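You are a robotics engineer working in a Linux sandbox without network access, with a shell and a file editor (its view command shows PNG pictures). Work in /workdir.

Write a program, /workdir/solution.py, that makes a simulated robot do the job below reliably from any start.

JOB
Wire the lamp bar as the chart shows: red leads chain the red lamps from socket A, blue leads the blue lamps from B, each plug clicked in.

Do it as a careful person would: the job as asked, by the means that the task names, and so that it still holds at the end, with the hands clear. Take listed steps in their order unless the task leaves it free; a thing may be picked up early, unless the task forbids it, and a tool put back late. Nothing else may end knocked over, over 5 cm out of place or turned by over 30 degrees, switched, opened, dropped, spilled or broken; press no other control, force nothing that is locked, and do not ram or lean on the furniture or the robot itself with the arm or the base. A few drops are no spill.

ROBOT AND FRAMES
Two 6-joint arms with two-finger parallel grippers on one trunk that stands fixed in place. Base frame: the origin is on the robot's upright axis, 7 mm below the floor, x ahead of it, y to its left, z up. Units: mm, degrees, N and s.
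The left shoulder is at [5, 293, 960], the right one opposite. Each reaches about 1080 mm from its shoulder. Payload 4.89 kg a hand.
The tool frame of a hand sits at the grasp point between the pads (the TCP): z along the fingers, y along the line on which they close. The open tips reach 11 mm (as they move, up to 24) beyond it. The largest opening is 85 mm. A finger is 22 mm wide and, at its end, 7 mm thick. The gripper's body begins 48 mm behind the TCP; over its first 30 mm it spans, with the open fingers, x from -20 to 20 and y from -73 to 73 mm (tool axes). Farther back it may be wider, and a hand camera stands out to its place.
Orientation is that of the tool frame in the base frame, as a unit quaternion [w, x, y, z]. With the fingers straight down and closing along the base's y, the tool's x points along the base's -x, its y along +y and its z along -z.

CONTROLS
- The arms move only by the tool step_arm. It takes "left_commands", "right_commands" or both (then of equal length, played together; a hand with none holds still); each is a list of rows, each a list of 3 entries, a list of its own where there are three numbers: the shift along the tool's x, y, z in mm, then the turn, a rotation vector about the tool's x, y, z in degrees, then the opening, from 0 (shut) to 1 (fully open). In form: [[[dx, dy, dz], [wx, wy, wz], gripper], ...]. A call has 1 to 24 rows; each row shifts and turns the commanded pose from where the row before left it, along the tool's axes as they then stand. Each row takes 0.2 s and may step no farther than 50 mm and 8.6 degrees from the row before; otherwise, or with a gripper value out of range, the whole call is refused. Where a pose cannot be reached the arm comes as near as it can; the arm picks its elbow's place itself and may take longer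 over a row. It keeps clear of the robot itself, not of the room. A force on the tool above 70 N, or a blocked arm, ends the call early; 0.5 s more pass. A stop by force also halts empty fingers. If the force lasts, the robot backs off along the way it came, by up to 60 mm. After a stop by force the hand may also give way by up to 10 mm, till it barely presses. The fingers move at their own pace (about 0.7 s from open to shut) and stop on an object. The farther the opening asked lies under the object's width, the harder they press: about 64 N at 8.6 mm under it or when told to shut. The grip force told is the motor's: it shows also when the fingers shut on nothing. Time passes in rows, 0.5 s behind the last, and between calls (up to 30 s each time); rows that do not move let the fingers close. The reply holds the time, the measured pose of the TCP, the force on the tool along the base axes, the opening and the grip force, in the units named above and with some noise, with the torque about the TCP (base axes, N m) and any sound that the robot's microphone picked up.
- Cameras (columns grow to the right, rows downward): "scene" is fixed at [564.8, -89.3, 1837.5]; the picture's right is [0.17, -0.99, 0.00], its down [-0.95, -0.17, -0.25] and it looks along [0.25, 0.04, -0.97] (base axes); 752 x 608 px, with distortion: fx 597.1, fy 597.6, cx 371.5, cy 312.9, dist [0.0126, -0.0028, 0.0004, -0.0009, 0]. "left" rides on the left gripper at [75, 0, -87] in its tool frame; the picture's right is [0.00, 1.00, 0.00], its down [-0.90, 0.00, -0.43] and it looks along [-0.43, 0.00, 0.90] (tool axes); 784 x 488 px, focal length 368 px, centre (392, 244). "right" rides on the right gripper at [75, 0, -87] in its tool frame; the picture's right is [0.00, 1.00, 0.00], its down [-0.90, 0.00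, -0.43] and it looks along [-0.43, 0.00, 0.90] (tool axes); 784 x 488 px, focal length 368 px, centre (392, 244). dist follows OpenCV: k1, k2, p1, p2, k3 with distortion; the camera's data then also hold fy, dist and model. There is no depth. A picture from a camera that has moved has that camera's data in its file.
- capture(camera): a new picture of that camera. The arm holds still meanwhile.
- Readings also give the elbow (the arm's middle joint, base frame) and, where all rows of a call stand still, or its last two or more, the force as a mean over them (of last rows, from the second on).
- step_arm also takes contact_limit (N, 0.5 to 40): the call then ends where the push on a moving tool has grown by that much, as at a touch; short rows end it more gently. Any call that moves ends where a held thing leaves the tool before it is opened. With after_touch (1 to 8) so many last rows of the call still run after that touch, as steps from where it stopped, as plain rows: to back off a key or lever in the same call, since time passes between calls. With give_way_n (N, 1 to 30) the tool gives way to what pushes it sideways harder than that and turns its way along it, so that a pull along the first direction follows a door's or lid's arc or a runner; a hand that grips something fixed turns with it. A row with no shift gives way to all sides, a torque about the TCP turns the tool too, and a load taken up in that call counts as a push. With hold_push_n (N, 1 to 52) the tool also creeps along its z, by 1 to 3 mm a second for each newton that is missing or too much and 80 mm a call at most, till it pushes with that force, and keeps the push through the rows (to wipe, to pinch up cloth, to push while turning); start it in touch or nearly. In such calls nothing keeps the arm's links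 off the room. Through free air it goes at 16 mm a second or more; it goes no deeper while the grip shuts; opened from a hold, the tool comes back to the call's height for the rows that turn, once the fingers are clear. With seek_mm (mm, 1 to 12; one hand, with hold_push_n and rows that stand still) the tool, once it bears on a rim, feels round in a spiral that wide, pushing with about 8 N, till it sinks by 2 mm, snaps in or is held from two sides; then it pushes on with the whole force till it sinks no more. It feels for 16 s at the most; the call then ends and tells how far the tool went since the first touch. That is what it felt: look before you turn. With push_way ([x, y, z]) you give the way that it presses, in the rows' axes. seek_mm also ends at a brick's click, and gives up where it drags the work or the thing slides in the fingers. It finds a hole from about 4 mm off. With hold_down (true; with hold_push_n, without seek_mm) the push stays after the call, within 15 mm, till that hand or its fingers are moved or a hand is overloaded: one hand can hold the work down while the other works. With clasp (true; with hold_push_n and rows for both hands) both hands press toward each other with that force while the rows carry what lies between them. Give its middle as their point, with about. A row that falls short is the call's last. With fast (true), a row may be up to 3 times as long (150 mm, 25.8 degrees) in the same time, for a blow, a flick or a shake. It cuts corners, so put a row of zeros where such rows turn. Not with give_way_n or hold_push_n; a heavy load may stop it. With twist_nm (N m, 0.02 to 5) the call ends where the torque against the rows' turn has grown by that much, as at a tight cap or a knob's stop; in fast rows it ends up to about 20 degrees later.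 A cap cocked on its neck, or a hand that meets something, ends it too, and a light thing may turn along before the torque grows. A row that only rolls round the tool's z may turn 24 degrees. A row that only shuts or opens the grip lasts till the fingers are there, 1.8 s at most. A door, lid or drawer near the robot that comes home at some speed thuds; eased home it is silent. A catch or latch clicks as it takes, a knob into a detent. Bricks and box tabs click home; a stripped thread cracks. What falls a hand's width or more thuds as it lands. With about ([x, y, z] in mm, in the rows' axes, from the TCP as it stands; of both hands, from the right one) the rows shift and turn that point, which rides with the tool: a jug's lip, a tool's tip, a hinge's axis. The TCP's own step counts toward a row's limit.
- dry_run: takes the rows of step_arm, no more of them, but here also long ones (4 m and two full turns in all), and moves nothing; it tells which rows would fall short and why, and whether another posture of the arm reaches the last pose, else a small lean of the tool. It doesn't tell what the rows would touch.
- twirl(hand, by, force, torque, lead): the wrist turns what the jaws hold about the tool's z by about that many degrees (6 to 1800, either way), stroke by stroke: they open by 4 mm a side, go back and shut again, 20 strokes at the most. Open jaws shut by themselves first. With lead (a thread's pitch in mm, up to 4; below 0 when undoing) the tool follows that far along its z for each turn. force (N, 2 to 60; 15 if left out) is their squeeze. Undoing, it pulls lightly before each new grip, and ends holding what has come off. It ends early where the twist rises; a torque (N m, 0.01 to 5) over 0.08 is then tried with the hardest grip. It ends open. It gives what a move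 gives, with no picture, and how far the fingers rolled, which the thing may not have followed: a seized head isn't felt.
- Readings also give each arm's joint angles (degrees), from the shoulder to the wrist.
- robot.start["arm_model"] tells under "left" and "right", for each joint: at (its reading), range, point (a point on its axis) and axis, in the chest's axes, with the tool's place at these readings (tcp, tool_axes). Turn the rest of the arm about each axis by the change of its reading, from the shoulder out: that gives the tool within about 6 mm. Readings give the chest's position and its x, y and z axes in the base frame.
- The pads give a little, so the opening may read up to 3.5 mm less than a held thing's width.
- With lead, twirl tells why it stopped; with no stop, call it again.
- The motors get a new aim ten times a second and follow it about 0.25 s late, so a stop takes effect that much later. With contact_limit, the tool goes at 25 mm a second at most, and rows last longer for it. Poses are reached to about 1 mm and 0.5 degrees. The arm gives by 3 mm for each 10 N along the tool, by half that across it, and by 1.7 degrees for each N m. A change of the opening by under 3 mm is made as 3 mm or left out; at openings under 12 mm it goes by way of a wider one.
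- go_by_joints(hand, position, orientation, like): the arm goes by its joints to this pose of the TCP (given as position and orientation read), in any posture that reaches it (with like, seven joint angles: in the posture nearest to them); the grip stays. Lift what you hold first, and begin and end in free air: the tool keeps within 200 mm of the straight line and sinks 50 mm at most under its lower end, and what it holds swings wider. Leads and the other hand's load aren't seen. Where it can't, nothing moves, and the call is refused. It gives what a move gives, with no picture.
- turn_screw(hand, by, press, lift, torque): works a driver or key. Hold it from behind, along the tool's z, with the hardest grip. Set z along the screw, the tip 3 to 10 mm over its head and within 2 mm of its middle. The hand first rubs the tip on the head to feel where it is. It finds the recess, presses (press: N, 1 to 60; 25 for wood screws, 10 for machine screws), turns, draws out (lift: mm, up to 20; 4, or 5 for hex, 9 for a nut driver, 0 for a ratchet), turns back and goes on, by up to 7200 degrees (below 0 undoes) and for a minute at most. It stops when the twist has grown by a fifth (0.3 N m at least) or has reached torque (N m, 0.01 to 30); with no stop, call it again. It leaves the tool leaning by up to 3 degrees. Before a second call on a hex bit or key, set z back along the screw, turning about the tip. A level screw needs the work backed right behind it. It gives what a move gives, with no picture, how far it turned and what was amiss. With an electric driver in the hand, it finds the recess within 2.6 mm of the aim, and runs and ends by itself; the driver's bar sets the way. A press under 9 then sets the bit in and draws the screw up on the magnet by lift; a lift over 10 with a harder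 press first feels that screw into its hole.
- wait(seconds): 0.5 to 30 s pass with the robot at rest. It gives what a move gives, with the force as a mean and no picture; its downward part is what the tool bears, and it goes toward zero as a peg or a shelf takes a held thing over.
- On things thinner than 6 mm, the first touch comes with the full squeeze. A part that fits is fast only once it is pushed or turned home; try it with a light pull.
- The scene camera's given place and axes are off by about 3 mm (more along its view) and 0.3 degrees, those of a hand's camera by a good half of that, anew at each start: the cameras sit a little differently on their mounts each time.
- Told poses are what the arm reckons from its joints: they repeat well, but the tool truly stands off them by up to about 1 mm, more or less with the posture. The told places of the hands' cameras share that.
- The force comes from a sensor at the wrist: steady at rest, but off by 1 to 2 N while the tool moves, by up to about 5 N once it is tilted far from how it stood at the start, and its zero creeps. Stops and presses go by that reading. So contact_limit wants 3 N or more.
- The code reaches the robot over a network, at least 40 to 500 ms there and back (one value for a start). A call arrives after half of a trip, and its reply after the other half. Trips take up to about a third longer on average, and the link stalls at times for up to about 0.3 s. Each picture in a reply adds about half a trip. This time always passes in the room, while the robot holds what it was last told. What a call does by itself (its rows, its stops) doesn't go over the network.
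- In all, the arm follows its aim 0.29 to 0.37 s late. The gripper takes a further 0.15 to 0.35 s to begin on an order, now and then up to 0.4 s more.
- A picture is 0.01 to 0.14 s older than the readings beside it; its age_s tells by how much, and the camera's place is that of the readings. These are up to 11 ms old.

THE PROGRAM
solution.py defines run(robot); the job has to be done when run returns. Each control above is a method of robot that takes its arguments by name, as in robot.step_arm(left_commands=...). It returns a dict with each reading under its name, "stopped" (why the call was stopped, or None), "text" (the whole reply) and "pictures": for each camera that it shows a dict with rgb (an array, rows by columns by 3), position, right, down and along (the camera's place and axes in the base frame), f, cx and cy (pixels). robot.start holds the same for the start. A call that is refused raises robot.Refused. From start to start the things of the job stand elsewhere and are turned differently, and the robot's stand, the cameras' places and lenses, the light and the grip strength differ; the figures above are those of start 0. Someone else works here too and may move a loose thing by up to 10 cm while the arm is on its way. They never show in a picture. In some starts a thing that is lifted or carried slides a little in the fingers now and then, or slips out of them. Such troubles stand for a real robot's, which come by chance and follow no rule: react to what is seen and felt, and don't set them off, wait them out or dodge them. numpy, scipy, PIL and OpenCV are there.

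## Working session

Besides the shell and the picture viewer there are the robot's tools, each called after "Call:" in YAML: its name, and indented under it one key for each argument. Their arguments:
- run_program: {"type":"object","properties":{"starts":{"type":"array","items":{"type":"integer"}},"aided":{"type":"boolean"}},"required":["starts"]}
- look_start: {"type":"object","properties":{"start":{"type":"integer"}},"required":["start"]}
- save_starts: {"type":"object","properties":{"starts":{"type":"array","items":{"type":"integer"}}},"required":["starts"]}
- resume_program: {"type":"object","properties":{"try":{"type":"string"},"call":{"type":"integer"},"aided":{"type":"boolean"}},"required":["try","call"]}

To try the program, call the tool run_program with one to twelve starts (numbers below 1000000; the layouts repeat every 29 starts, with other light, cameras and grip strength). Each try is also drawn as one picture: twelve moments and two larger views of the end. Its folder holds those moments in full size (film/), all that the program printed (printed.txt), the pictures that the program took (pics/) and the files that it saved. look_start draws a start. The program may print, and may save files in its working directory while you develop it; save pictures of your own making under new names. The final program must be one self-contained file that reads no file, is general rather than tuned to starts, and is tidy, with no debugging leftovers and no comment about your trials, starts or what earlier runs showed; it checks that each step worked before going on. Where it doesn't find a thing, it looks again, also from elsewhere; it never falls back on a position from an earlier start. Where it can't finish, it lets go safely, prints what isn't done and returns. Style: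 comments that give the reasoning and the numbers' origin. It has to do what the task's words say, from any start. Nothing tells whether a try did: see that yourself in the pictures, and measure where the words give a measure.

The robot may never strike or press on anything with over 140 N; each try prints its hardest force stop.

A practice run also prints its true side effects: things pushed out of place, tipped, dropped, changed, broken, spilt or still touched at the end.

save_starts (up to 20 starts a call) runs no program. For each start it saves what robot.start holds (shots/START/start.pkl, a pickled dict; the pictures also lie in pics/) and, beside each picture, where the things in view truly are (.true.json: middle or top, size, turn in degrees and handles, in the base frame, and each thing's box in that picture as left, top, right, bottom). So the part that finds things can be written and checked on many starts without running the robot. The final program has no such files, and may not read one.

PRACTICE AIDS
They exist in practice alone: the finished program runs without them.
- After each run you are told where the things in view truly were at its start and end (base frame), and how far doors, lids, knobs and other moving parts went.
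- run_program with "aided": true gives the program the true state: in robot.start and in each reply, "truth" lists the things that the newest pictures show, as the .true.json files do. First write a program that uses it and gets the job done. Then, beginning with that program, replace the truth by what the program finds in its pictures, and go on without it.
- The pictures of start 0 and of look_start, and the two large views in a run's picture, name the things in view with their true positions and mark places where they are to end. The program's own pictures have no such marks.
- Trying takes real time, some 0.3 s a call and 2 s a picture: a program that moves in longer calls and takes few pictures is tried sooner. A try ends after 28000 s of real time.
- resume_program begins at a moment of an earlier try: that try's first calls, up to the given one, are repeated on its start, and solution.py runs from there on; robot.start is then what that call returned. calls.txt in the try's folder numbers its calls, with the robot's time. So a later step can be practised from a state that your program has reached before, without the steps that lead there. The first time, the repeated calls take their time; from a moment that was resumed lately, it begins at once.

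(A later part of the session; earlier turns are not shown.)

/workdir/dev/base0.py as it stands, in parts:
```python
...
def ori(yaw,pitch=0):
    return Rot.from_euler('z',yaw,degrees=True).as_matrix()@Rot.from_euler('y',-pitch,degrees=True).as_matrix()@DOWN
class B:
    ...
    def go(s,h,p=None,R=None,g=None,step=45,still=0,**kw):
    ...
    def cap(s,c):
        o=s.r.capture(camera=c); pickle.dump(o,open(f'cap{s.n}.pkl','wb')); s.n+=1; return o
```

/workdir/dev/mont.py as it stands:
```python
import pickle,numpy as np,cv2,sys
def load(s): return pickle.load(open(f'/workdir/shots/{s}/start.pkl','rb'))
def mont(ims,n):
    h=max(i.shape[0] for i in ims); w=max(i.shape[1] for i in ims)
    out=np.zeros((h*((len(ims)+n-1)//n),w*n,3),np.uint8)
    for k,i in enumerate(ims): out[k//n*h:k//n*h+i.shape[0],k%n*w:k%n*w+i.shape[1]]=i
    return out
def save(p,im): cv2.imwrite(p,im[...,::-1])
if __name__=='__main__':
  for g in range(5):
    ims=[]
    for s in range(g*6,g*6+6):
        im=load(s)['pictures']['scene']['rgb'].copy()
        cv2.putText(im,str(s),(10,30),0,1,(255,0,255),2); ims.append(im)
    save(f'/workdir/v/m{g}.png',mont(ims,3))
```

View /workdir/v/m.png

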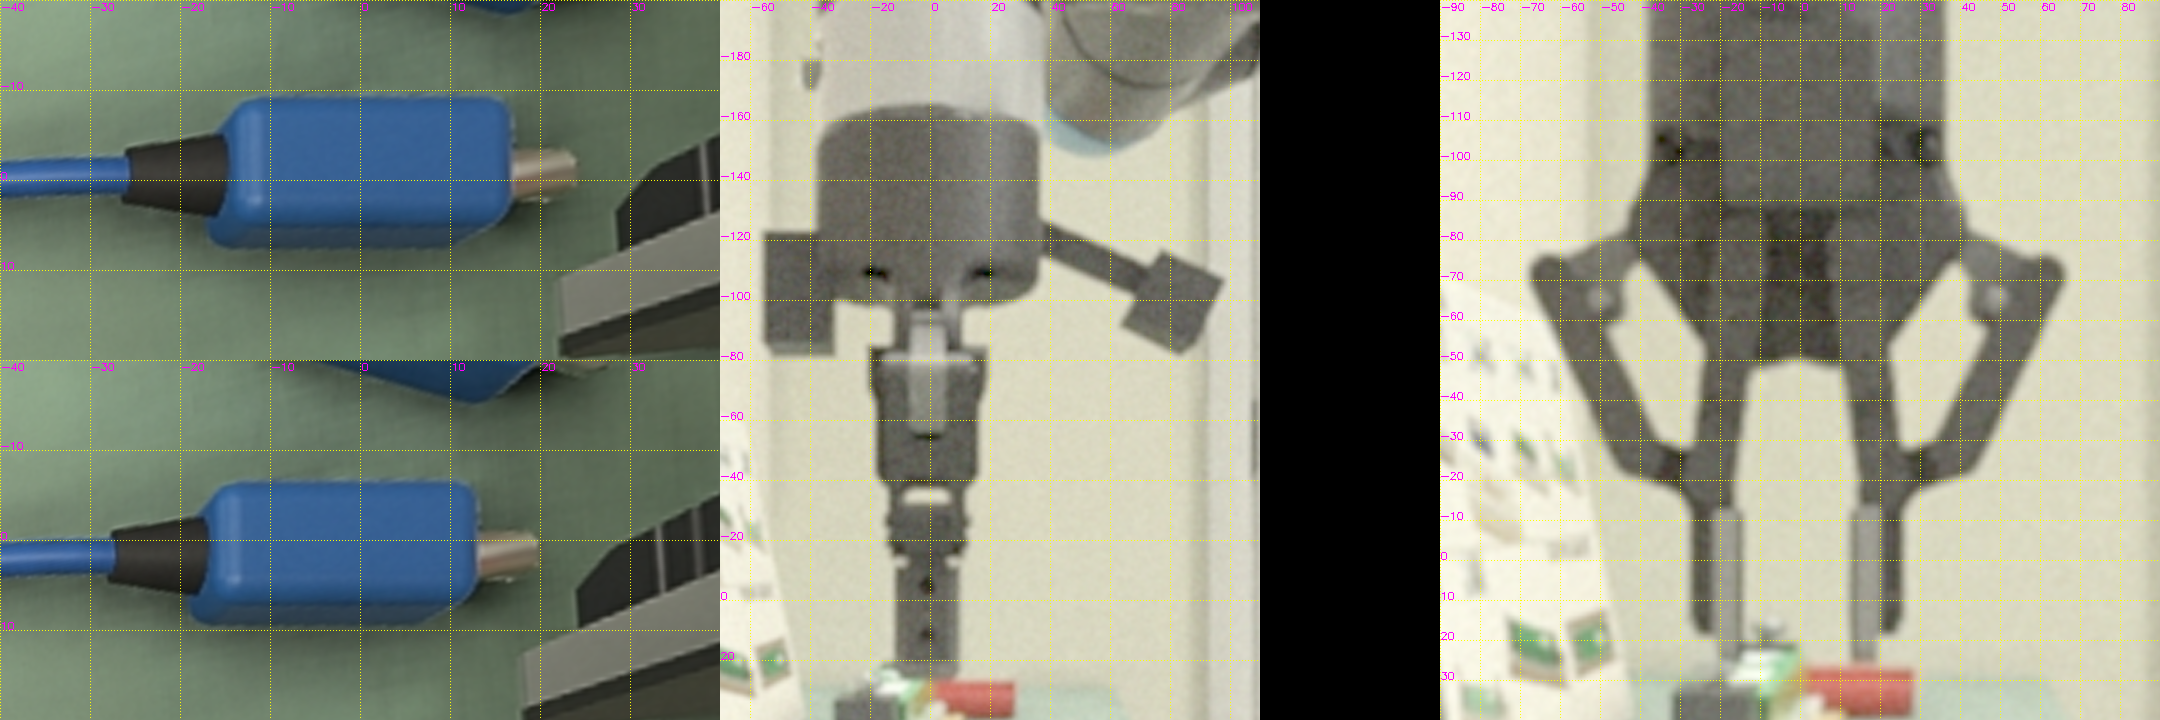

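```bash
cd /workdir; cat dev/base0.py - > solution.py <<'E'
def hd(a): return np.array([np.cos(np.radians(a)),np.sin(np.radians(a)),0])
Z=np.array([0,0,1.])
def extra(o): print({k:v for k,v in o.items() if not k.startswith(('left_','right_','chest','right j','left j')) and k not in('text','truth','pictures')})
def run(robot):
    b=B(robot)
    def plugs():
        o=b.cap('scene'); P=[t for t in o['truth'] if 'barrel' in t['name']]
        for t in P: print('   ',t['name'][:4],t['centre'],t['yaw']+90,t.get('tilt'),t['foot_top_z'])
        return P
    def do(h,c,yaw,S,mode,off=(0,0,0),pitch=12):
        c=np.array(c,float);S=np.array(S,float)+off
        G=np.array([0,0,19.5])
        R=ori(yaw,pitch); p=c-2*hd(yaw)-R@G
        b.go(h,p+60*Z,R,g=26); b.cap(h)
        b.go(h,p+10*Z,R); b.go(h,p,R,contact_limit=6); b.cap(h)
        extra(b.go(h,g=0,still=1)); b.cap(h)
        b.go(h,p+30*Z,R,step=15); b.cap(h)
        R=ori(-5.86,pitch); n=hd(-5.86); home=S-17*n-R@G
        b.go(h,home-16*n,R,step=20); b.go(h,home-13*n,R); b.cap(h)
        if mode==0:
            o=robot.step_arm(**{h+'_commands':[[[0,0,0],[0,0,0],0]]*3},hold_push_n=30,seek_mm=4,push_way=(R.T@n).tolist()); b.last.update(o); extra(o)
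            print('home err',np.array(o[h+'_position'])-home,o[h+'_contact_force'])
        else:
            for d in (-10,-8,-6,-4,-2,0,2,4,6):
                extra(b.go(h,home+d*n,R,still=2))
        b.cap(h)
        extra(b.go(h,g=26,still=2)); b.cap(h)
        b.go(h,home+120*Z-90*n,R); b.cap(h)
        b.go(h,[600,-300 if h=='right' else 300,1000],ori(0))
        return plugs()
    P=do('right',[802,-159,754],-9,[862.7,-173.45,782.5],0)
    t=min([t for t in P if 'blue' in t['name'] and t['centre'][2]<772],key=lambda t:abs(t['centre'][1]+130))
    P=do('right',t['centre'],t['yaw']+90,[878.1,-26.2,782.5],1,pitch=15)
    t=min([t for t in P if 'red' in t['name'] and t['centre'][2]<772],key=lambda t:abs(t['centre'][1]+237))
    P=do('right',t['centre'],t['yaw']+90,[858.4,-215.3,782.5],0,off=(0,2,1))
    t=min([t for t in P if 'red' in t['name'] and t['centre'][2]<772],key=lambda t:abs(t['centre'][1]+280))
    P=do('right',t['centre'],t['yaw']+90,[853.2,-268.3,782.5],1,off=(0,0,-1.5))
E
```

```text
(no output)
```

Call:
run_program:
  starts: [0]
  aided: true

```text
start 0: the program ran to its end; ended at 95 s after 96 calls; force stops 2, the hardest at 87 N; side effects: none; picture: runs/004_start0/film.png
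truly, at the start (base frame, mm): red plug lead middle [680.0, 164.0, 751.0]; red barrel plug middle [770.0, 127.0, 754.0], turned -129.0 degrees; red barrel plug middle [729.0, 102.0, 754.0], turned -111.0 degrees; red plug lead middle [727.0, -59.0, 752.0]; red barrel plug middle [809.0, -17.0, 754.0], turned -82.0 degrees; red barrel plug middle [816.0, -75.0, 754.0], turned -76.0 degrees; red plug lead middle [742.0, -308.0, 750.0]; red barrel plug middle [794.0, -237.0, 754.0], turned -69.0 degrees; red barrel plug middle [829.0, -284.0, 754.0], turned -37.0 degrees; blue plug lead middle [723.0, 127.0, 750.0]; blue barrel plug middle [808.0, 170.0, 754.0], turned -88.0 degrees; blue barrel plug middle [809.0, 89.0, 754.0], turned -100.0 degrees; blue plug lead middle [727.0, -119.0, 750.0]; blue barrel plug middle [816.0, -131.0, 754.0], turned -115.0 degrees; blue barrel plug middle [802.0, -159.0, 754.0], turned -99.0 degrees; blue plug lead middle [664.0, -474.0, 750.0]
truly, at the end (base frame, mm): red plug lead middle [680.0, 164.0, 751.0]; red barrel plug middle [770.0, 127.0, 754.0], turned -129.0 degrees; red barrel plug middle [729.0, 102.0, 754.0], turned -111.0 degrees; red plug lead middle [730.0, -62.0, 750.0]; red barrel plug middle [809.0, -17.0, 754.0], turned -82.0 degrees; red barrel plug middle [821.0, -75.0, 754.0], turned -76.0 degrees; red plug lead middle [754.0, -248.0, 762.0]; red barrel plug middle [843.0, -214.0, 784.0], turned -96.0 degrees; red barrel plug middle [832.0, -279.0, 754.0], turned -65.0 degrees; blue plug lead middle [723.0, 127.0, 750.0]; blue barrel plug middle [808.0, 170.0, 754.0], turned -88.0 degrees; blue barrel plug middle [809.0, 89.0, 754.0], turned -100.0 degrees; blue plug lead middle [761.0, -123.0, 762.0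]; blue barrel plug middle [841.0, -54.0, 754.0], turned -70.0 degrees; blue barrel plug middle [848.0, -173.0, 784.0], turned -96.0 degrees; blue plug lead middle [664.0, -474.0, 750.0]
 w 0.0 50.9 None t 81.1 [] 0.9
{'stopped': None, 'clock': 81.1, 'stops so far': '2, the hardest at 87 N'}
go right [ 826.3 -265.5  800.1] err [-0.09 -0.06  0.03] [-0.06 -0.07 -0.2 ] F [-0.1, -0.2, -0.2] w 0.0 51.1 None t 82.4 [] 0.6
{'stopped': None, 'clock': 82.4, 'stops so far': '2, the hardest at 87 N'}
go right [ 828.3 -265.7  800.1] err [-0.08 -0.66 -0.17] [ 0.1  -0.07  0.24] F [-0.5, -0.3, -0.1] w 0.0 51.7 None t 83.7 [] 0.7
{'stopped': None, 'clock': 83.7, 'stops so far': '2, the hardest at 87 N'}
go right [ 830.3 -265.9  800.1] err [0.13 0.05 0.03] [-0.06 -0.07 -0.2 ] F [-0.1, -0.4, -0.2] w 0.0 51.0 None t 85.0 [] 0.7
{'stopped': None, 'clock': 85.0, 'stops so far': '2, the hardest at 87 N'}
go right [ 832.3 -266.2  800.1] err [-0.16  0.75 -0.07] [-0.06 -0.07 -0.2 ] F [-0.6, -0.3, -0.1] w 0.0 51.2 None t 86.3 [] 1.0
{'stopped': None, 'clock': 86.3, 'stops so far': '2, the hardest at 87 N'}
go right [ 834.2 -266.4  800.1] err [ 0.15 -0.35  0.63] [ 0.1  -0.07  0.24] F [-0.4, -0.2, -0.5] w 0.0 51.4 None t 87.6 [] 0.7
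{'stopped': None, 'clock': 87.6, 'stops so far': '2, the hardest at 87 N'}
go right [ 836.2 -266.6  800.1] err [-0.73 -0.14 -0.47] [ 0.1  -0.07  0.24] F [-0.3, -0.2, 0.0] w 0.0 51.4 None t 88.8 [] 0.7
{'stopped': None, 'clock': 88.8, 'stops so far': '2, the hardest at 87 N'}
go right [ 838.2 -266.8  800.1] err [ 0.48 -0.34  0.63] [-0.51  0.07 -0.16] F [-0.6, -0.2, -0.2] w 0.0 50.8 None t 90.1 [] 0.7
{'stopped': None, 'clock': 90.1, 'stops so far': '2, the hardest at 87 N'}
go right [ 838.7 -267.1  800.7] err [0.1 0.  0. ] [ 0.03  0.58 -0.01] F [-0.3, 0.0, -0.2] w 26.0 0.0 None t 91.9 [] 0.8
{'stopped': None, 'clock': 91.9, 'stops so far': '2, the hardest at 87 N'}
go right [ 742.7 -257.   920.1] err [-0.23  0.46 -1.17] [-0.08 -0.19 -0.32] F [-0.2, -0.4, -0.6] w 26.0 0.1 None t 93.5 [] 0.8
go right [ 600. -300. 1000.] err [-1.1  1.1  0.1] [ 0.23 -0.34  0.34] F [0.4, -0.4, 0.2] w 26.0 0.1 None t 95.1 [] 0.7
    red  [770.0, 127.0, 754.0] -39.0 88 [747.0, 762.0]
    red  [729.0, 102.0, 754.0] -21.0 88 [747.0, 762.0]
    red  [809.0, -17.0, 754.0] 8.0 90 [747.0, 761.0]
    red  [821.0, -75.0, 754.0] 14.0 90 [747.0, 761.0]
    red  [843.0, -214.0, 784.0] -6.0 86 [775.0, 793.0]
    red  [832.0, -279.0, 754.0] 25.0 90 [747.0, 761.0]
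    blue [808.0, 170.0, 754.0] 2.0 90 [747.0, 761.0]
    blue [809.0, 89.0, 754.0] -10.0 90 [747.0, 761.0]
    blue [841.0, -54.0, 754.0] 20.0 90 [747.0, 761.0]
    blue [848.0, -173.0, 784.0] -6.0 88 [776.0, 792.0]
```

```bash
cd /workdir; grep -v "^    \|^{'stopped': None, 'clock': [0-9.]*\(, 'stops so far': '[^']*'\)\?}" runs/004_start0/printed.txt | cut -c1-330 | awk 'NR<20 || (NR>30 && NR<52)'; cat > dev/a.py <<'E'
from u import *
r='004_start0'
save('/workdir/v/m.png',mont([cap(n,r)['rgb'][::-1,::-1][:400,150:634] for n in (0,1,2,3,4,5,6,7,9,10,11,12)],4))
E
cd dev; python3 a.py
```

```text
go right [ 796.  -158.1  833.1] err [-0.02  0.05  0.23] [ 0.2  -0.11 -0.02] F [0.1, -0.3, 0.0] w 26.4 0.0 None t 2.7 [] 1.5
go right [ 796.  -158.1  783.1] err [ 0.28 -0.55 -0.27] [-0.11  0.14  0.13] F [-0.1, -0.5, 0.5] w 26.4 0.0 None t 3.9 [] 0.6
go right [ 796.  -158.1  773.1] err [-0.92  0.65  0.23] [-0.11  0.14  0.13] F [-0.1, -0.4, 0.5] w 26.0 0.0 None t 5.0 [] 0.8
go right [ 795.1 -157.4  773.3] err [ 0.2 -0.1 -0.1] [0. 0. 0.] F [0.0, -0.5, 0.2] w 14.1 63.4 None t 6.8 [] 1.6
go right [ 796.  -158.1  803.1] err [ 0.08 -0.35 -0.37] [ 0.09  0.01 -0.01] F [-0.1, -0.7, -0.7] w 14.1 63.0 None t 8.1 [] 1.8
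go right [ 825.8 -169.7  801.6] err [-0.04  0.77  0.23] [-0.15  0.05  0.04] F [-0.5, -0.4, -0.2] w 14.1 63.9 None t 9.2 [] 2.0
go right [ 828.8 -170.   801.6] err [ 0.38 -0.73 -0.27] [-0.02  0.04  0.14] F [-0.6, -0.4, 0.0] w 14.1 64.0 None t 10.2 [] 1.5
{'stopped': 'stopped in row 3 (right hand): it sank and bears again, or is held from two sides; the commanded pose is now the measured one', 'clock': 15.0, 'the right tool went since the first touch': [8.4, -0.5, 2.2], 'heard': 'snap', 'stopped in row 3 (right hand)': 'it sank and bears again, or is held from two sides; the comm
home err [0.84425542 0.10039868 2.32612179] [-1.8, 0.6, 1.6]
go right [ 842.6 -171.2  803.9] err [ 1.3  0.3 -0.9] [-0.01 -0.11  0.  ] F [-0.3, -0.4, 0.3] w 25.5 0.1 None t 16.8 [] 1.2
go right [ 752.2 -162.1  921.6] err [-0.53 -0.39  0.43] [-0.15  0.05  0.04] F [0.0, -0.7, -0.3] w 25.5 0.0 None t 18.4 [] 0.8
go right [ 600. -300. 1000.] err [0.8 0.5 0.3] [-0.11 -0.23 -0.11] F [0.6, -0.2, 0.1] w 25.5 0.1 None t 20.2 [] 0.9
go right [832.  -97.6 832.8] err [-1.28 -0.79 -2.24] [0.06 0.62 0.02] F [-0.2, -0.8, 0.1] w 25.5 0.0 None t 22.7 [] 1.3
go right [832.  -97.6 782.8] err [ 1.02 -0.89  2.96] [-0.14 -0.08  0.04] F [-1.3, -1.6, 6.9] w 25.5 0.0 None t 24.1 [] 0.7
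go right [832.  -97.6 772.8] err [0.22 0.01 6.96] [-0.15  0.05  0.05] F [-0.1, -0.9, 2.6] w 25.5 0.0 stopped in row 1 (right hand): the force on the tool changed by as much as was asked; the commanded pose now lies on the row's line, as far along as the tool got t 25.3 [] 1.4
go right [832.2 -97.6 779.8] err [0.1 0.1 0.3] [ 0.   -0.13 -0.01] F [0.5, -0.3, 2.6] w 14.1 64.1 None t 27.1 [] 1.8
go right [832.  -97.6 802.8] err [-0.28  0.01 -1.54] [ 0.43 -0.06 -0.03] F [0.4, -0.5, -1.1] w 14.1 63.8 None t 28.3 [] 1.4
go right [840.3 -22.3 801.3] err [-0.25 -0.08  0.56] [-0.06 -0.07  0.16] F [0.1, -1.3, -0.7] w 14.1 63.9 None t 29.9 [] 2.3
go right [843.2 -22.6 801.3] err [ 0.46 -0.08  0.46] [-0.06 -0.07  0.16] F [-0.5, -0.6, -0.4] w 14.1 63.5 None t 30.8 [] 1.1
go right [847.9 -21.6 799.5] err [ 1.2  0.2 -1.1] [ 0.1  -0.01 -0.13] F [-0.1, -0.3, 0.2] w 26.4 0.1 None t 43.6 [] 1.6
go right [766.6 -14.8 921.3] err [-0.44 -0.84 -0.94] [-0.17  0.05  0.18] F [0.1, -0.3, -0.2] w 26.4 0.1 None t 45.1 [] 0.8
go right [ 600. -300. 1000.] err [-0.4  0.8  1.7] [-0.11 -0.23 -0.11] F [0.2, -0.1, 0.3] w 26.4 0.1 None t 47.5 [] 1.1
go right [ 788.3 -239.2  833.1] err [ 0.45 -0.63 -0.37] [0.5  0.65 0.23] F [0.2, -0.2, 0.1] w 26.4 0.0 None t 49.5 [] 0.8
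go right [ 788.3 -239.2  783.1] err [-0.05  0.17 -0.67] [-0.06 -0.39 -0.21] F [0.3, -0.2, 0.5] w 26.4 0.1 None t 50.7 [] 0.5
go right [ 788.3 -239.2  773.1] err [ 0.45 -0.73 -0.27] [-0.14  0.07 -0.18] F [0.3, -0.3, 0.6] w 26.4 0.0 None t 51.7 [] 0.5
go right [ 788.8 -239.9  772.8] err [0.  0.1 0. ] [0. 0. 0.] F [0.3, -0.6, 0.6] w 14.1 63.7 None t 53.5 [] 1.1
go right [ 788.3 -239.2  803.1] err [-0.05  0.17  0.03] [-0.08 -0.05  0.26] F [-0.2, -0.1, -0.5] w 14.1 64.1 None t 54.9 [] 1.3
go right [ 821.5 -209.5  802.6] err [-0.04  0.12  0.73] [ 0.06 -0.19 -0.1 ] F [-0.7, -0.5, -0.2] w 14.1 63.7 None t 56.5 [] 1.8
go right [ 824.5 -209.8  802.6] err [-0.02 -0.38 -1.17] [ 0.06 -0.08 -0.1 ] F [-0.5, -0.3, 0.1] w 14.1 63.3 None t 57.4 [] 1.0
{'stopped': 'stopped in row 3 (right hand): it sank and bears again, or is held from two sides; the commanded pose is now the measured one', 'clock': 63.1, 'the right tool went since the first touch': [7.8, -0.8, 1.9], 'heard': 'snap', 'stops so far': '2, the hardest at 87 N', 'stopped in row 3 (right hand)': 'it sank and bears 
home err [ 0.94425542 -0.54960132  1.42612179] [-3.0, -0.3, 0.8]
go right [ 838.4 -211.7  804. ] err [0. 0. 0.] [ 0.11 -0.01 -0.01] F [-0.1, 0.0, -0.3] w 25.5 0.0 None t 64.9 [] 1.1
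go right [ 747.9 -202.   922.6] err [ 0.77 -0.24 -0.27] [0.09 0.15 0.01] F [0.2, -0.1, -0.2] w 25.5 0.1 None t 66.6 [] 0.7
go right [ 600. -300. 1000.] err [ 0.3 -0.5 -0.9] [-0.11 -0.34  0.23] F [0.8, 0.3, 0.2] w 25.5 0.0 None t 68.4 [] 0.7
go right [ 827.6 -278.7  833.1] err [-1.61  1.55 -0.67] [-0.3   0.37 -0.18] F [0.1, -0.2, 0.3] w 25.5 0.1 None t 70.6 [] 0.9
go right [ 827.6 -278.7  783.1] err [ 0.89 -0.55  2.63] [ 0.57 -0.37 -0.41] F [-1.7, -0.3, 4.7] w 25.5 0.1 None t 71.8 [] 0.5
go right [ 827.6 -278.7  773.1] err [ 1.09 -0.65 12.63] [ 0.73 -0.46 -0.2 ] F [-1.7, -0.3, 2.2] w 25.5 0.0 stopped in row 1 (right hand): the force on the tool changed by as much as was asked; the commanded pose now lies on the row's line, as far along as the tool got t 72.9 [] 0.5
go right [ 828.7 -279.4  785.7] err [-0.5  0.   0.5] [-0.54  0.35  0.2 ] F [-0.6, -0.2, 3.5] w 0.0 53.5 None t 74.6 [] 1.5
go right [ 827.6 -278.7  803.1] err [ 0.19  0.65 -1.07] [ 0.22 -0.23 -0.01] F [0.1, -0.2, -0.6] w 0.0 51.5 stopped in row 2 (right hand): the held thing left the tool; the commanded pose is now the measured one t 75.6 [] 0.9
go right [ 816.3 -264.5  800.1] err [-0.44  0.22 -0.27] [-0.05 -0.07 -0.09] F [0.0, -0.7, -0.1] w 0.0 51.3 None t 77.4 [] 0.9
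```

View /workdir/v/m.png

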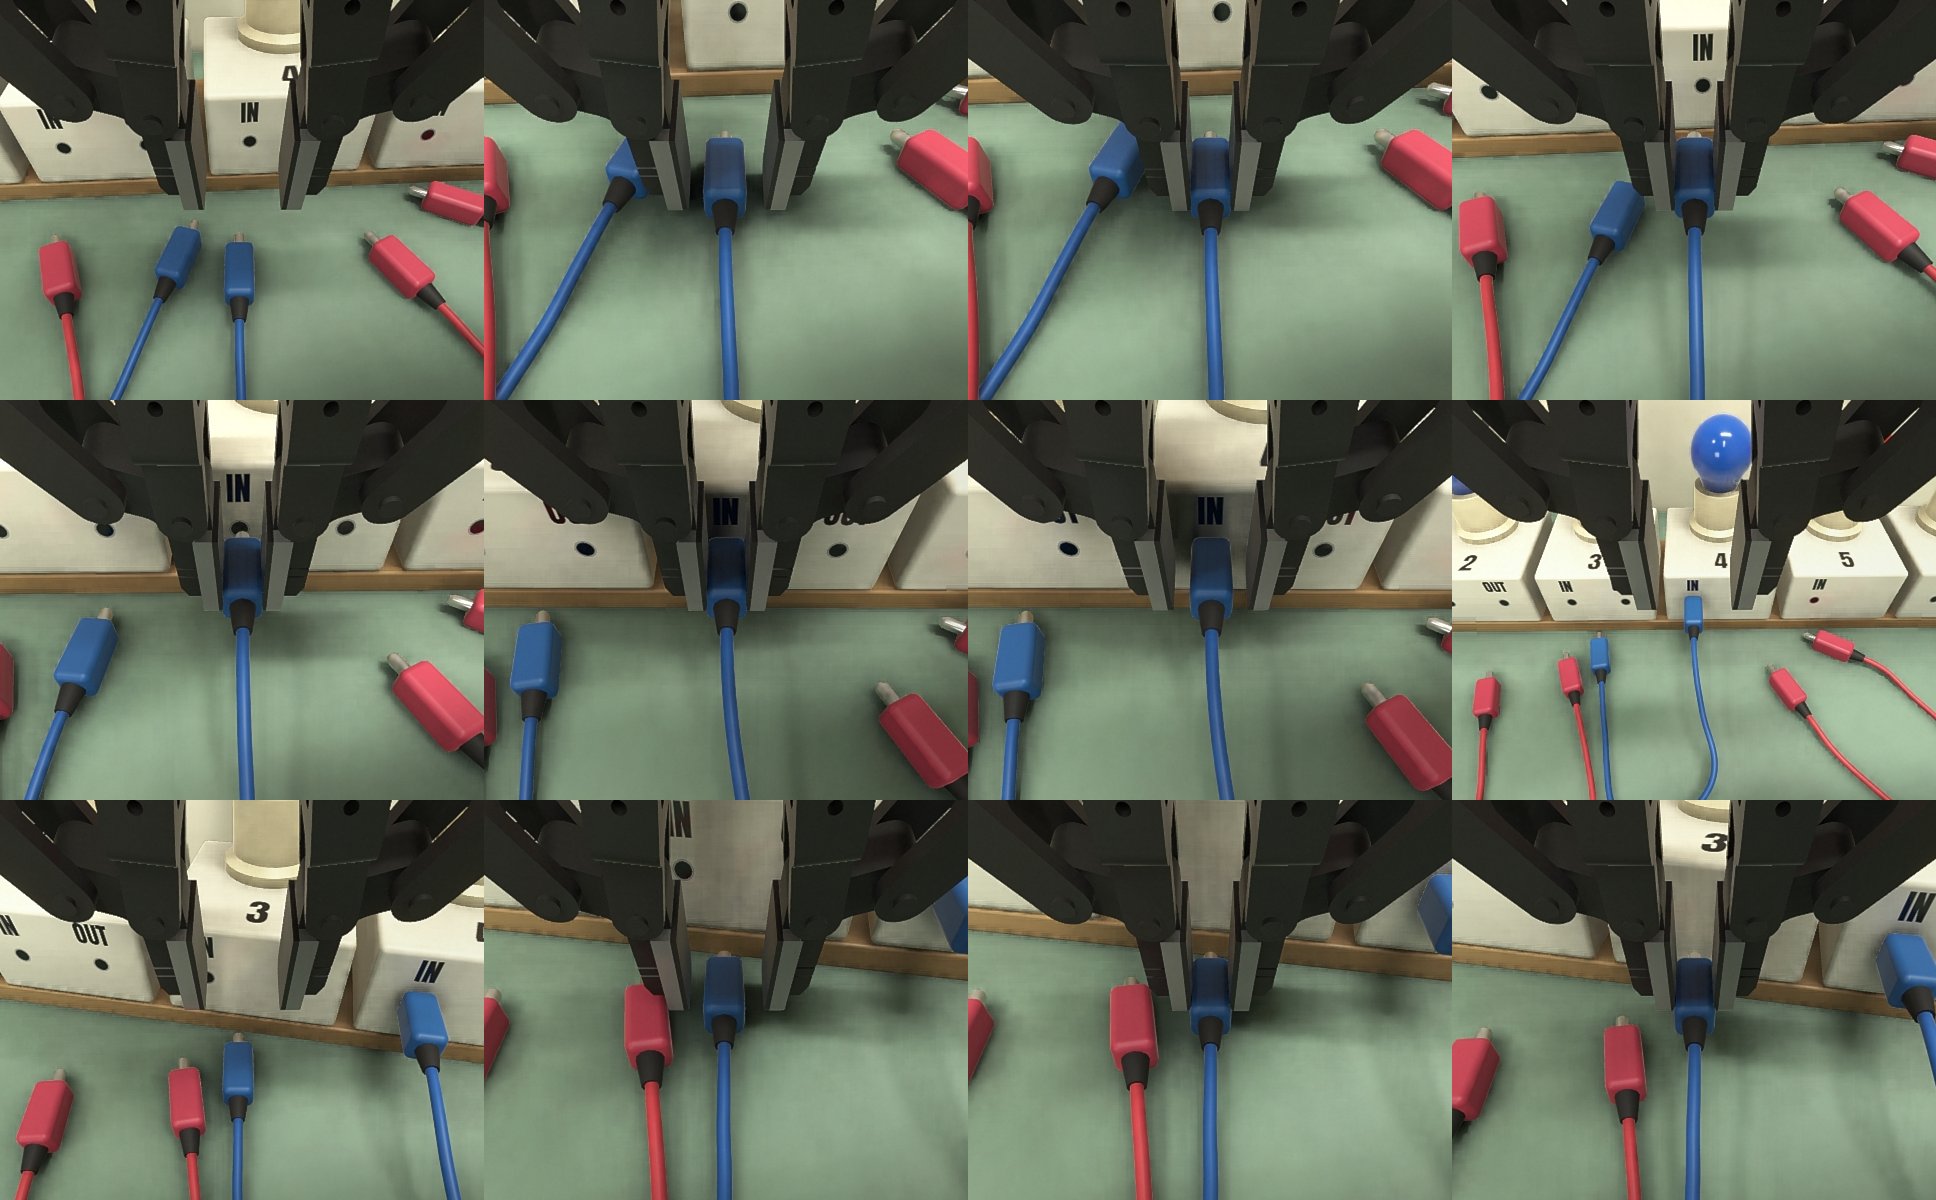

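```bash
cd /workdir; mkdir -p src; cat > src/10_head.py <<'E'
"""Wire the lamp bar: six leads, twelve barrel plugs, each pushed in till it clicks.

The bar is found by its bulbs, then exactly by its socket holes. From there on all
places are in the bar's frame: origin on the bench below socket A, x into the boxes,
y to the left, z up (mm, degrees). The work is a loop: survey the bench with both
hand cameras, rebuild every lead in 3D, make the one best move, and survey again.
So a lead that was moved, dragged along or dropped is simply found where it now is.
"""
import itertools
from dataclasses import dataclass, field

import cv2
import numpy as np
from scipy import ndimage
from scipy.optimize import least_squares
from scipy.spatial import cKDTree
from scipy.spatial.transform import Rotation

HANDS = ("left", "right")
COLOURS = ("red", "blue")
X, Y, Z = np.eye(3)

# The chart on the wall; of each pair the left socket comes first.
CHART = {"red": [("A", "1 IN"), ("1 OUT", "3 IN"), ("3 OUT", "5 IN")],
         "blue": [("B", "2 IN"), ("2 OUT", "4 IN"), ("4 OUT", "6 IN")]}

# The bar's make, triangulated from close pictures: lamp boxes every 95 mm, the two
# sockets of a box 42 mm apart; lamps 5 and 6 end their chains and have no OUT.
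LAMP_Y = -127.0 - 95.0 * np.arange(6)
SOCKET_Z = 36.0
SOCKET_Y = {"A": 0.0, "B": -42.0}
SOCKET_Y.update({f"{n + 1} IN": y + 21.0 for n, y in enumerate(LAMP_Y)})
SOCKET_Y.update({f"{n + 1} OUT": y - 21.0 for n, y in enumerate(LAMP_Y[:4])})
SOCKETS = {name: np.array([0.0, y, SOCKET_Z]) for name, y in SOCKET_Y.items()}
BULBS = np.array([[57.0, y, 127.0] for y in LAMP_Y])
BULB_RADIUS = 22.0
HOLE_RADIUS = 3.0

# A lead's make, from the same pictures. Along a plug's axis, from the middle of its
# square body: the pin ends at +24.5, the black boot at -25, where the cord begins.
BODY_HALF = np.array([15.0, 7.0, 7.0])
EDGE_RADIUS = 2.0
PIN_END = 24.5
BOOT_END = -25.0
CORD_RADIUS = 2.0
CORD_LENGTH = 250.0


class Trouble(Exception):
    """A step did not work out; the caller decides how to go on."""


# ------------------------------------------------------------------ geometry

def unit(v):
    return v / np.maximum(np.linalg.norm(v, axis=-1, keepdims=True), 1e-9)


def turn(vector):
    """Rotation matrix of a rotation vector in degrees."""
    return cv2.Rodrigues(np.radians(np.asarray(vector, float)))[0]


def turn_vector(matrix):
    return Rotation.from_matrix(matrix).as_rotvec(degrees=True)


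def attitude(yaw, pitch=0.0, roll=0.0):
    """Axes of a thing that heads along yaw, its nose raised by pitch."""
    return turn(yaw * Z) @ turn(-pitch * Y) @ turn(roll * X)


def hand_axes(yaw, lean=0.0, roll=0.0):
    """Tool axes with the fingers down, the camera behind and the wrist leaning back."""
    return attitude(yaw, lean, roll) @ np.diag([-1.0, 1.0, -1.0])


def heading(v):
    return np.degrees(np.arctan2(v[..., 1], v[..., 0]))


def wrap(angle):
    return (angle + 180.0) % 360.0 - 180.0


@dataclass(eq=False)
class Pose:
    """A frame: its origin p and its axes as the columns of R."""
    p: np.ndarray
    R: np.ndarray

    def __matmul__(self, other):
        return Pose(self.place(other.p), self.R @ other.R)

    def inverse(self):
        return Pose(-self.R.T @ self.p, self.R.T)

    def place(self, local):
        return np.asarray(local) @ self.R.T + self.p

    def local(self, points):
        return (np.asarray(points) - self.p) @ self.R

    def shifted(self, by):
        return Pose(self.p + by, self.R)

    def steps_to(self, goal, mm, degrees):
        """Evenly spaced poses up to the goal, no farther apart than mm and degrees."""
        spin = turn_vector(self.R.T @ goal.R)
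        count = int(max(np.linalg.norm(goal.p - self.p) / mm, np.linalg.norm(spin) / degrees)) + 1
        return [Pose(self.p + (goal.p - self.p) * k / count, self.R @ turn(spin * k / count))
                for k in range(1, count + 1)]


def level_pose(values):
    """Pose from x, y, z and yaw."""
    return Pose(np.array(values[:3], float), attitude(values[3]))


IDENTITY = Pose(np.zeros(3), np.eye(3))


E
cat > src/20_view.py <<'E'
# ------------------------------------------------------------------ pictures

def sample(image, uv):
    """Bilinear values of an image at the pixel places uv (any shape by 2)."""
    return ndimage.map_coordinates(image, [uv[..., 1], uv[..., 0]], order=1, mode="nearest")


def signed_distance(mask):
    """Pixels to the mask's outline, positive inside."""
    mask = mask.astype(np.uint8)
    inside = cv2.distanceTransform(mask, cv2.DIST_L2, 5)
    outside = cv2.distanceTransform(1 - mask, cv2.DIST_L2, 5)
    signed = np.clip(np.where(mask > 0, inside - 0.5, 0.5 - outside), -200, 200)
    return cv2.GaussianBlur(signed, (0, 0), 0.6)


def colour_masks(rgb):
    """Red and blue plastic, told by channel ratios, which shade hardly changes.

    Both plastics reach about 0.5; bench, wood and the grey flasher stay below 0.25.
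    """
    r, g, b = cv2.GaussianBlur(rgb.astype(np.float32), (0, 0), 0.7).transpose(2, 0, 1)
    red = ((r - g) / (r + g + 20) > 0.22) & (r - g > 1.5 * (g - b))
    blue = ((b - r) / (b + r + 20) > 0.25) & ((b - g) / (b + g + 20) > 0.06)
    return {"red": red, "blue": blue}


class View:
    """One picture with its camera (axes: right, down, along), free of distortion."""

    def __init__(self, picture):
        self.f = np.array([picture["f"], picture.get("fy", picture["f"])])
        self.centre = np.array([picture["cx"], picture["cy"]])
        self.rgb = np.asarray(picture["rgb"], np.uint8)
        if picture.get("dist") is not None:
            matrix = np.array([[self.f[0], 0, self.centre[0]],
                               [0, self.f[1], self.centre[1]], [0, 0, 1]])
            self.rgb = cv2.undistort(self.rgb, matrix, np.asarray(picture["dist"], float))
        axes = np.column_stack([picture[key] for key in ("right", "down", "along")])
        self.camera = Pose(np.asarray(picture["position"], float), axes)
        self.bright = self.rgb.max(axis=2).astype(np.float32)
        self.masks = colour_masks(self.rgb)
        self.hidden = np.ones(self.bright.shape, bool)
        self.hidden[2:-2, 2:-2] = False
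        self.distances = {}

    def project(self, points, camera=None):
        """Pixel places of the points, and the mm that a pixel spans at each."""
        local = (camera or self.camera).local(points)
        depth = np.maximum(local[..., 2:], 1.0)
        return self.centre + self.f * local[..., :2] / depth, depth[..., 0] / self.f[0]

    def rays(self, uv):
        flat = (np.asarray(uv) - self.centre) / self.f
        return unit(np.concatenate([flat, np.ones_like(flat[..., :1])], axis=-1) @ self.camera.R.T)

    def at_height(self, uv, z):
        rays = self.rays(uv)
        return self.camera.p + rays * (z - self.camera.p[2]) / np.minimum(rays[..., 2:], -1e-3)

    def sees(self, points):
        return sample(self.hidden.view(np.uint8), self.project(points)[0]) == 0

    def hide_fingers(self, tool, opening):
        """Mark what lies beyond the fingertips as unseen, but for the gap between the pads."""
        tip = fingertip_z(opening)
        half = opening / 2 - 1.0
        row = int(self.project(tool.place([PAD_HALF, 0, tip + 2.0]))[0][1])
        gap = self.project(tool.place([[-PAD_HALF, -half, tip], [-PAD_HALF, half, tip]]))[0][:, 0]
        self.hidden[row:, :int(gap[0])] = True
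        self.hidden[row:, int(gap[1]) + 1:] = True

    def inside(self, colour, points):
        """How deep (mm) the points show inside that colour: surely, and possibly.

        Possibly also counts what could cover it: the other colour and unseen places.
        """
        if not self.distances:
            self.distances = {name: signed_distance(mask & ~self.hidden)
                              for name, mask in self.masks.items()}
            self.distances["any"] = signed_distance(
                self.masks["red"] | self.masks["blue"] | self.hidden)
        uv, scale = self.project(points)
        return sample(self.distances[colour], uv) * scale, sample(self.distances["any"], uv) * scale


E
cat > src/30_robot.py <<'E'
# ------------------------------------------------------------------ the robot

OPEN = 85.0
PAD_HALF = 11.0


def fingertip_z(opening):
    """The tips swing on an arc: 24 mm beyond the TCP when shut, 11 mm when open."""
    return 24.0 - 13.0 * (opening / OPEN) ** 2.5


class Rig:
    """Both arms and their cameras, spoken to in poses of the work frame."""

    def __init__(self, robot):
        self.robot = robot
        self.reading = dict(robot.start)
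        self.frame = IDENTITY
        self.mount = {hand: IDENTITY for hand in HANDS}
        self.opening = {hand: min(self.width(hand), OPEN) for hand in HANDS}
        # Rows are steps from the commanded pose, so that is kept here (base frame).
        self.aim = {hand: self.measured(hand) for hand in HANDS}

    def measured(self, hand):
        w, x, y, z = self.reading[hand + "_orientation"]
        return Pose(np.array(self.reading[hand + "_position"], float),
                    Rotation.from_quat([x, y, z, w]).as_matrix())

    def pose(self, hand):
        return self.frame.inverse() @ self.measured(hand)

    def commanded(self, hand):
        return self.frame.inverse() @ self.aim[hand]

    def width(self, hand):
        return self.reading[hand + "_gripper_width"]

    def force(self, hand):
        return np.array(self.reading[hand + "_contact_force"]) @ self.frame.R

    def play(self, tracks, **options):
        """One step_arm call through the given base-frame poses; returns its reply."""
        for hand, track in tracks.items():
            options[hand + "_commands"] = [
                [a.local(b.p).tolist(), turn_vector(a.R.T @ b.R).tolist(), self.opening[hand] / OPEN]
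                for a, b in zip([self.aim[hand]] + track, track)]
        try:
            reply = self.robot.step_arm(**options)
        except self.robot.Refused as refusal:
            raise Trouble(f"a move was refused: {refusal}") from refusal
        self.reading.update(reply)
        for hand, track in tracks.items():
            now = self.measured(hand)
            strayed = np.linalg.norm(now.p - track[-1].p) > 8.0
            self.aim[hand] = now if reply["stopped"] or strayed or "hold_push_n" in options else track[-1]
        return reply

    def move(self, routes, stride=40.0, rest=0, **options):
        """Take each hand through its list of poses; returns why it stopped, or None."""
        tracks = {}
        for hand, route in routes.items():
            track = [self.aim[hand]]
            for goal in route:
                track += track[-1].steps_to(self.frame @ goal, stride, 8.0)
            tracks[hand] = track[1:] or track
        count = max(map(len, tracks.values())) + rest
        tracks = {hand: track + track[-1:] * (count - len(track)) for hand, track in tracks.items()}
        for first in range(0, count, 24):
            reply = self.play({hand: track[first:first + 24] for hand, track in tracks.items()},
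                              **options)
            if reply["stopped"]:
                return reply["stopped"]
        return None

    def travel(self, routes, **options):
        """A move that has to arrive."""
        stopped = self.move(routes, **options)
        if stopped:
            raise Trouble(stopped)
        for hand, route in routes.items():
            if np.linalg.norm(self.pose(hand).p - route[-1].p) > 8.0:
                raise Trouble(f"the {hand} hand fell short of its goal")

    def grip(self, hand, opening):
        self.opening[hand] = opening
        self.move({hand: []}, rest=1)

    def capture(self, camera):
        """A picture with its camera as told, in the base frame."""
        view = View(self.robot.capture(camera=camera)["pictures"][camera])
        if camera in HANDS:
            view.hide_fingers(self.measured(camera), self.width(camera))
        return view

    def look(self, hand):
        """A hand's picture with its camera corrected and in the work frame."""
        view = View(self.robot.capture(camera=hand)["pictures"][hand])
        view.camera = self.frame.inverse() @ view.camera @ self.mount[hand]
        view.hide_fingers(self.pose(hand), self.width(hand))
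        return view

    def stretch(self, hand, pose):
        """Shoulder-to-wrist distance that a pose needs, as a share of the straight arm."""
        model = self.robot.start["arm_model"][hand]
        base, _, _, elbow, wrist, knee, flange = np.array(model["point"])
        tool = self.frame @ pose
        # The last two axes cross at a point that stands off the arm's upright plane.
        drop = abs((flange - knee) @ np.array(model["axis"][6]))
        tool_length = np.linalg.norm(np.array(model["tcp"]) - flange) + drop
        neck = abs((flange - knee) @ np.array(model["axis"][5]))
        offset = (knee - base) @ np.array(model["axis"][1])
        cross = tool.p - tool_length * tool.R[:, 2] - base - self.robot.start["chest position"]
        swing = np.arctan2(cross[1], cross[0]) - np.arcsin(offset / np.hypot(*cross[:2]))
        normal = np.array([-np.sin(swing), np.cos(swing), 0.0])
        reach = cross - offset * normal - neck * unit(np.cross(tool.R[:, 2], normal))
        return np.linalg.norm(reach) / (np.linalg.norm(elbow - base) + np.linalg.norm(wrist - elbow))


E
cat > src/40_bar.py <<'E'
# ------------------------------------------------------------------ finding the bar

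def round_blobs(view):
    """Round red or blue patches as rows of u, v, radius and colour number."""
    found = []
    for number, colour in enumerate(COLOURS):
        mask = cv2.morphologyEx(view.masks[colour].astype(np.uint8), cv2.MORPH_OPEN, np.ones((3, 3)))
        for outline in cv2.findContours(mask, cv2.RETR_EXTERNAL, cv2.CHAIN_APPROX_NONE)[0]:
            moments = cv2.moments(outline)
            radius = np.sqrt(moments["m00"] / np.pi)
            if radius > 5 and radius > 0.72 * cv2.minEnclosingCircle(outline)[1]:
                found.append([moments["m10"] / moments["m00"], moments["m01"] / moments["m00"],
                              radius, number])
    return np.array(found).reshape(-1, 4)


def match_bulbs(bar, views, blobs):
    """The (view, bulb number, pixel) sightings that agree with this pose of the bar."""
    sightings = []
    for view, seen in zip(views, blobs):
        places, scales = view.project(bar.place(BULBS))
        for number, (uv, scale) in enumerate(zip(places, scales)):
            fits = ((seen[:, 3] == number % 2)
                    & (np.linalg.norm(seen[:, :2] - uv, axis=1) * scale < 20.0)
                    & (abs(seen[:, 2] * scale / BULB_RADIUS - 1.05) < 0.3))
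            sightings += [(view, number, blob[:2]) for blob in seen[fits][:1]]
    return sightings


def bar_from_bulbs(views):
    """Rough pose of the bar, or None. Any two bulbs of one picture fix a level row.

    The discs on the chart are too large for their spacing and disagree between views.
    """
    blobs = [round_blobs(view) for view in views]
    best, guess = [], None
    for view, seen in zip(views, blobs):
        for one, other in itertools.permutations(seen, 2):
            a, b = view.at_height([one[:2], other[:2]], view.camera.p[2] - 1.0) - view.camera.p
            if a[1] <= b[1]:
                continue  # the sockets face the robot, so the numbers rise to the right
            for i, j in itertools.combinations(range(6), 2):
                if (i % 2, j % 2) != (one[3], other[3]):
                    continue
                bulb = view.camera.p + a * (LAMP_Y[i] - LAMP_Y[j]) / np.linalg.norm(a - b)
                yaw = heading(a - b) - 90.0
                values = np.append(bulb - attitude(yaw) @ BULBS[i], yaw)
                sightings = match_bulbs(level_pose(values), views, blobs)
                if len(sightings) > len(best):
                    best, guess = sightings, values
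    # With fewer than five of the bulbs the row could be miscounted by two.
    if len({number for _, number, _ in best}) < 5 or len(best) < 8:
        return None

    def misses(values):
        bar = level_pose(values)
        return np.concatenate([view.project(bar.place(BULBS[n]))[0] - uv for view, n, uv in best])

    return level_pose(least_squares(misses, guess, loss="soft_l1").x)


E
cat > dev/lib.py <<'E'
import glob
from u import *
for f in sorted(glob.glob('/workdir/src/[0-9]*.py')): exec(compile(open(f).read(),f,'exec'))
E
cat > dev/a.py <<'E'
from lib import *
import time,types
sizes=set();mods=set()
for s in range(40):
    d=load(s); t=time.time()
    V=[View(p) for p in d['pictures'].values()]
    for c,p in d['pictures'].items(): mods.add((c,p.get('model'),p['rgb'].shape))
    bar=bar_from_bulbs(V)
    T=json.load(open(f'/workdir/shots/{s}/pics/000_scene.true.json'))['things']
    P=np.array([t['centre'] for t in T if 'barrel' in t['name']]); sizes|={tuple(t['size']) for t in T if 'size' in t}
    if bar is None: print(s,None); continue
    rig=Rig(types.SimpleNamespace(start=d)); rig.frame=bar
    st=[max(min(rig.stretch(h,Pose(S+[-20,0,19],hand_axes(0,l))) for h in HANDS) for S in SOCKETS.values()) for l in (8,15,25)]
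    L=bar.local(P)
    if s<29: print(s,bar.p.round(),heading(bar.R[:,0]).round(1),len(match_bulbs(bar,V,[round_blobs(v) for v in V])),L.min(0).round(),L.max(0).round(),np.array(st))
print(sizes,mods)
E
cd dev; python3 a.py
```

```text
0 [903. 216. 745.] -5.5 14 [-162. -505.    9.] [-26. -55.   9.] [0.93 0.9  0.86]
1 [860. 409. 736.] 2.9 12 [-134. -493.   14.] [-56.  -1.  14.] [0.93 0.9  0.86]
2 [866. 312. 736.] -0.1 14 [-156. -503.   18.] [-63. -24.  18.] [0.91 0.88 0.85]
3 [536. 220. 736.] 51.4 14 [-183. -436.   16.] [-51.  14.  16.] [1.   0.98 0.94]
4 [913. 217. 716.] 2.3 9 [-142. -501.   24.] [-73.  -0.  25.] [0.97 0.94 0.91]
5 [838. 239. 732.] -0.8 13 [-181. -506.    8.] [-51.   3.   8.] [0.89 0.86 0.82]
6 [885. 318. 728.] -3.2 11 [-157. -545.   11.] [-50.  45.  11.] [0.91 0.88 0.85]
7 [852. 357. 726.] 4.6 11 [-183. -563.   15.] [-49.  26.  15.] [0.93 0.9  0.86]
8 [862. 250. 728.] -4.1 13 [-206. -520.   10.] [-47.   3.  11.] [0.89 0.86 0.82]
9 [902. 187. 728.] -4.7 13 [-206. -507.   17.] [-54.  -4.  17.] [0.94 0.91 0.87]
10 [823. 251. 728.] 1.0 14 [-183. -519.   14.] [-37.  25.  15.] [0.88 0.85 0.81]
11 [851. 140. 731.] -2.7 12 [-184. -500.   15.] [-38.  33.  15.] [0.9  0.87 0.83]
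12 [865. 263. 737.] -6.8 14 [-186. -497.   14.] [-74. -12.  14.] [0.87 0.84 0.81]
13 [850. 298. 730.] -2.3 14 [-164. -496.   12.] [-41.  37.  13.] [0.89 0.86 0.82]
14 [850. 353. 738.] 0.4 13 [-108. -467.   10.] [-48.  21.  10.] [0.9  0.87 0.83]
15 [805. 393. 746.] 2.0 15 [-169. -558.    9.] [-34.  -4.   9.] [0.87 0.84 0.81]
16 [894. 293. 742.] -6.0 14 [-136. -479.   14.] [-62. -20.  14.] [0.92 0.89 0.85]
17 [857. 305. 726.] 2.4 9 [-117. -465.   14.] [-46.  42.  14.] [0.92 0.89 0.86]
18 [858. 254. 728.] -2.1 13 [-164. -521.   13.] [-59. -13.  13.] [0.9  0.87 0.83]
19 [877. 214. 742.] -6.8 12 [-148. -559.   15.] [-39.  13.  15.] [0.9  0.87 0.83]
20 [922. 223. 732.] -3.7 12 [-201. -451.   10.] [-50.  36.  10.] [0.96 0.93 0.89]
21 [848. 305. 742.] 1.0 12 [-161. -498.   12.] [-64.  12.  13.] [0.9  0.87 0.84]
22 [905. 273. 728.] -3.4 11 [-197. -566.   12.] [-59.   4.  12.] [0.94 0.91 0.87]
23 [812. 307. 737.] 6.5 15 [-124. -508.   10.] [-37.  14.  10.] [0.9  0.87 0.84]
24 [919. 284. 731.] -3.3 12 [-157. -506.   18.] [-44. -20.  18.] [0.96 0.93 0.89]
25 [849. 318. 729.] 2.0 12 [-124. -481.   15.] [-37.  16.  15.] [0.9  0.87 0.84]
26 [900. 233. 737.] 1.8 12 [-183. -492.   13.] [-53. -13.  14.] [0.96 0.93 0.89]
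27 [831. 318. 734.] 6.3 13 [-199. -502.   11.] [-35. -47.  11.] [0.91 0.88 0.85]
28 [862. 289. 733.] -5.7 12 [-230. -508.   13.] [-42.  -9.  15.] [0.89 0.86 0.82]
{(14.0, 14.0, 50.0)} {('left', None, (488, 784, 3)), ('right', None, (488, 784, 3)), ('scene', 'radial', (608, 752, 3))}
```

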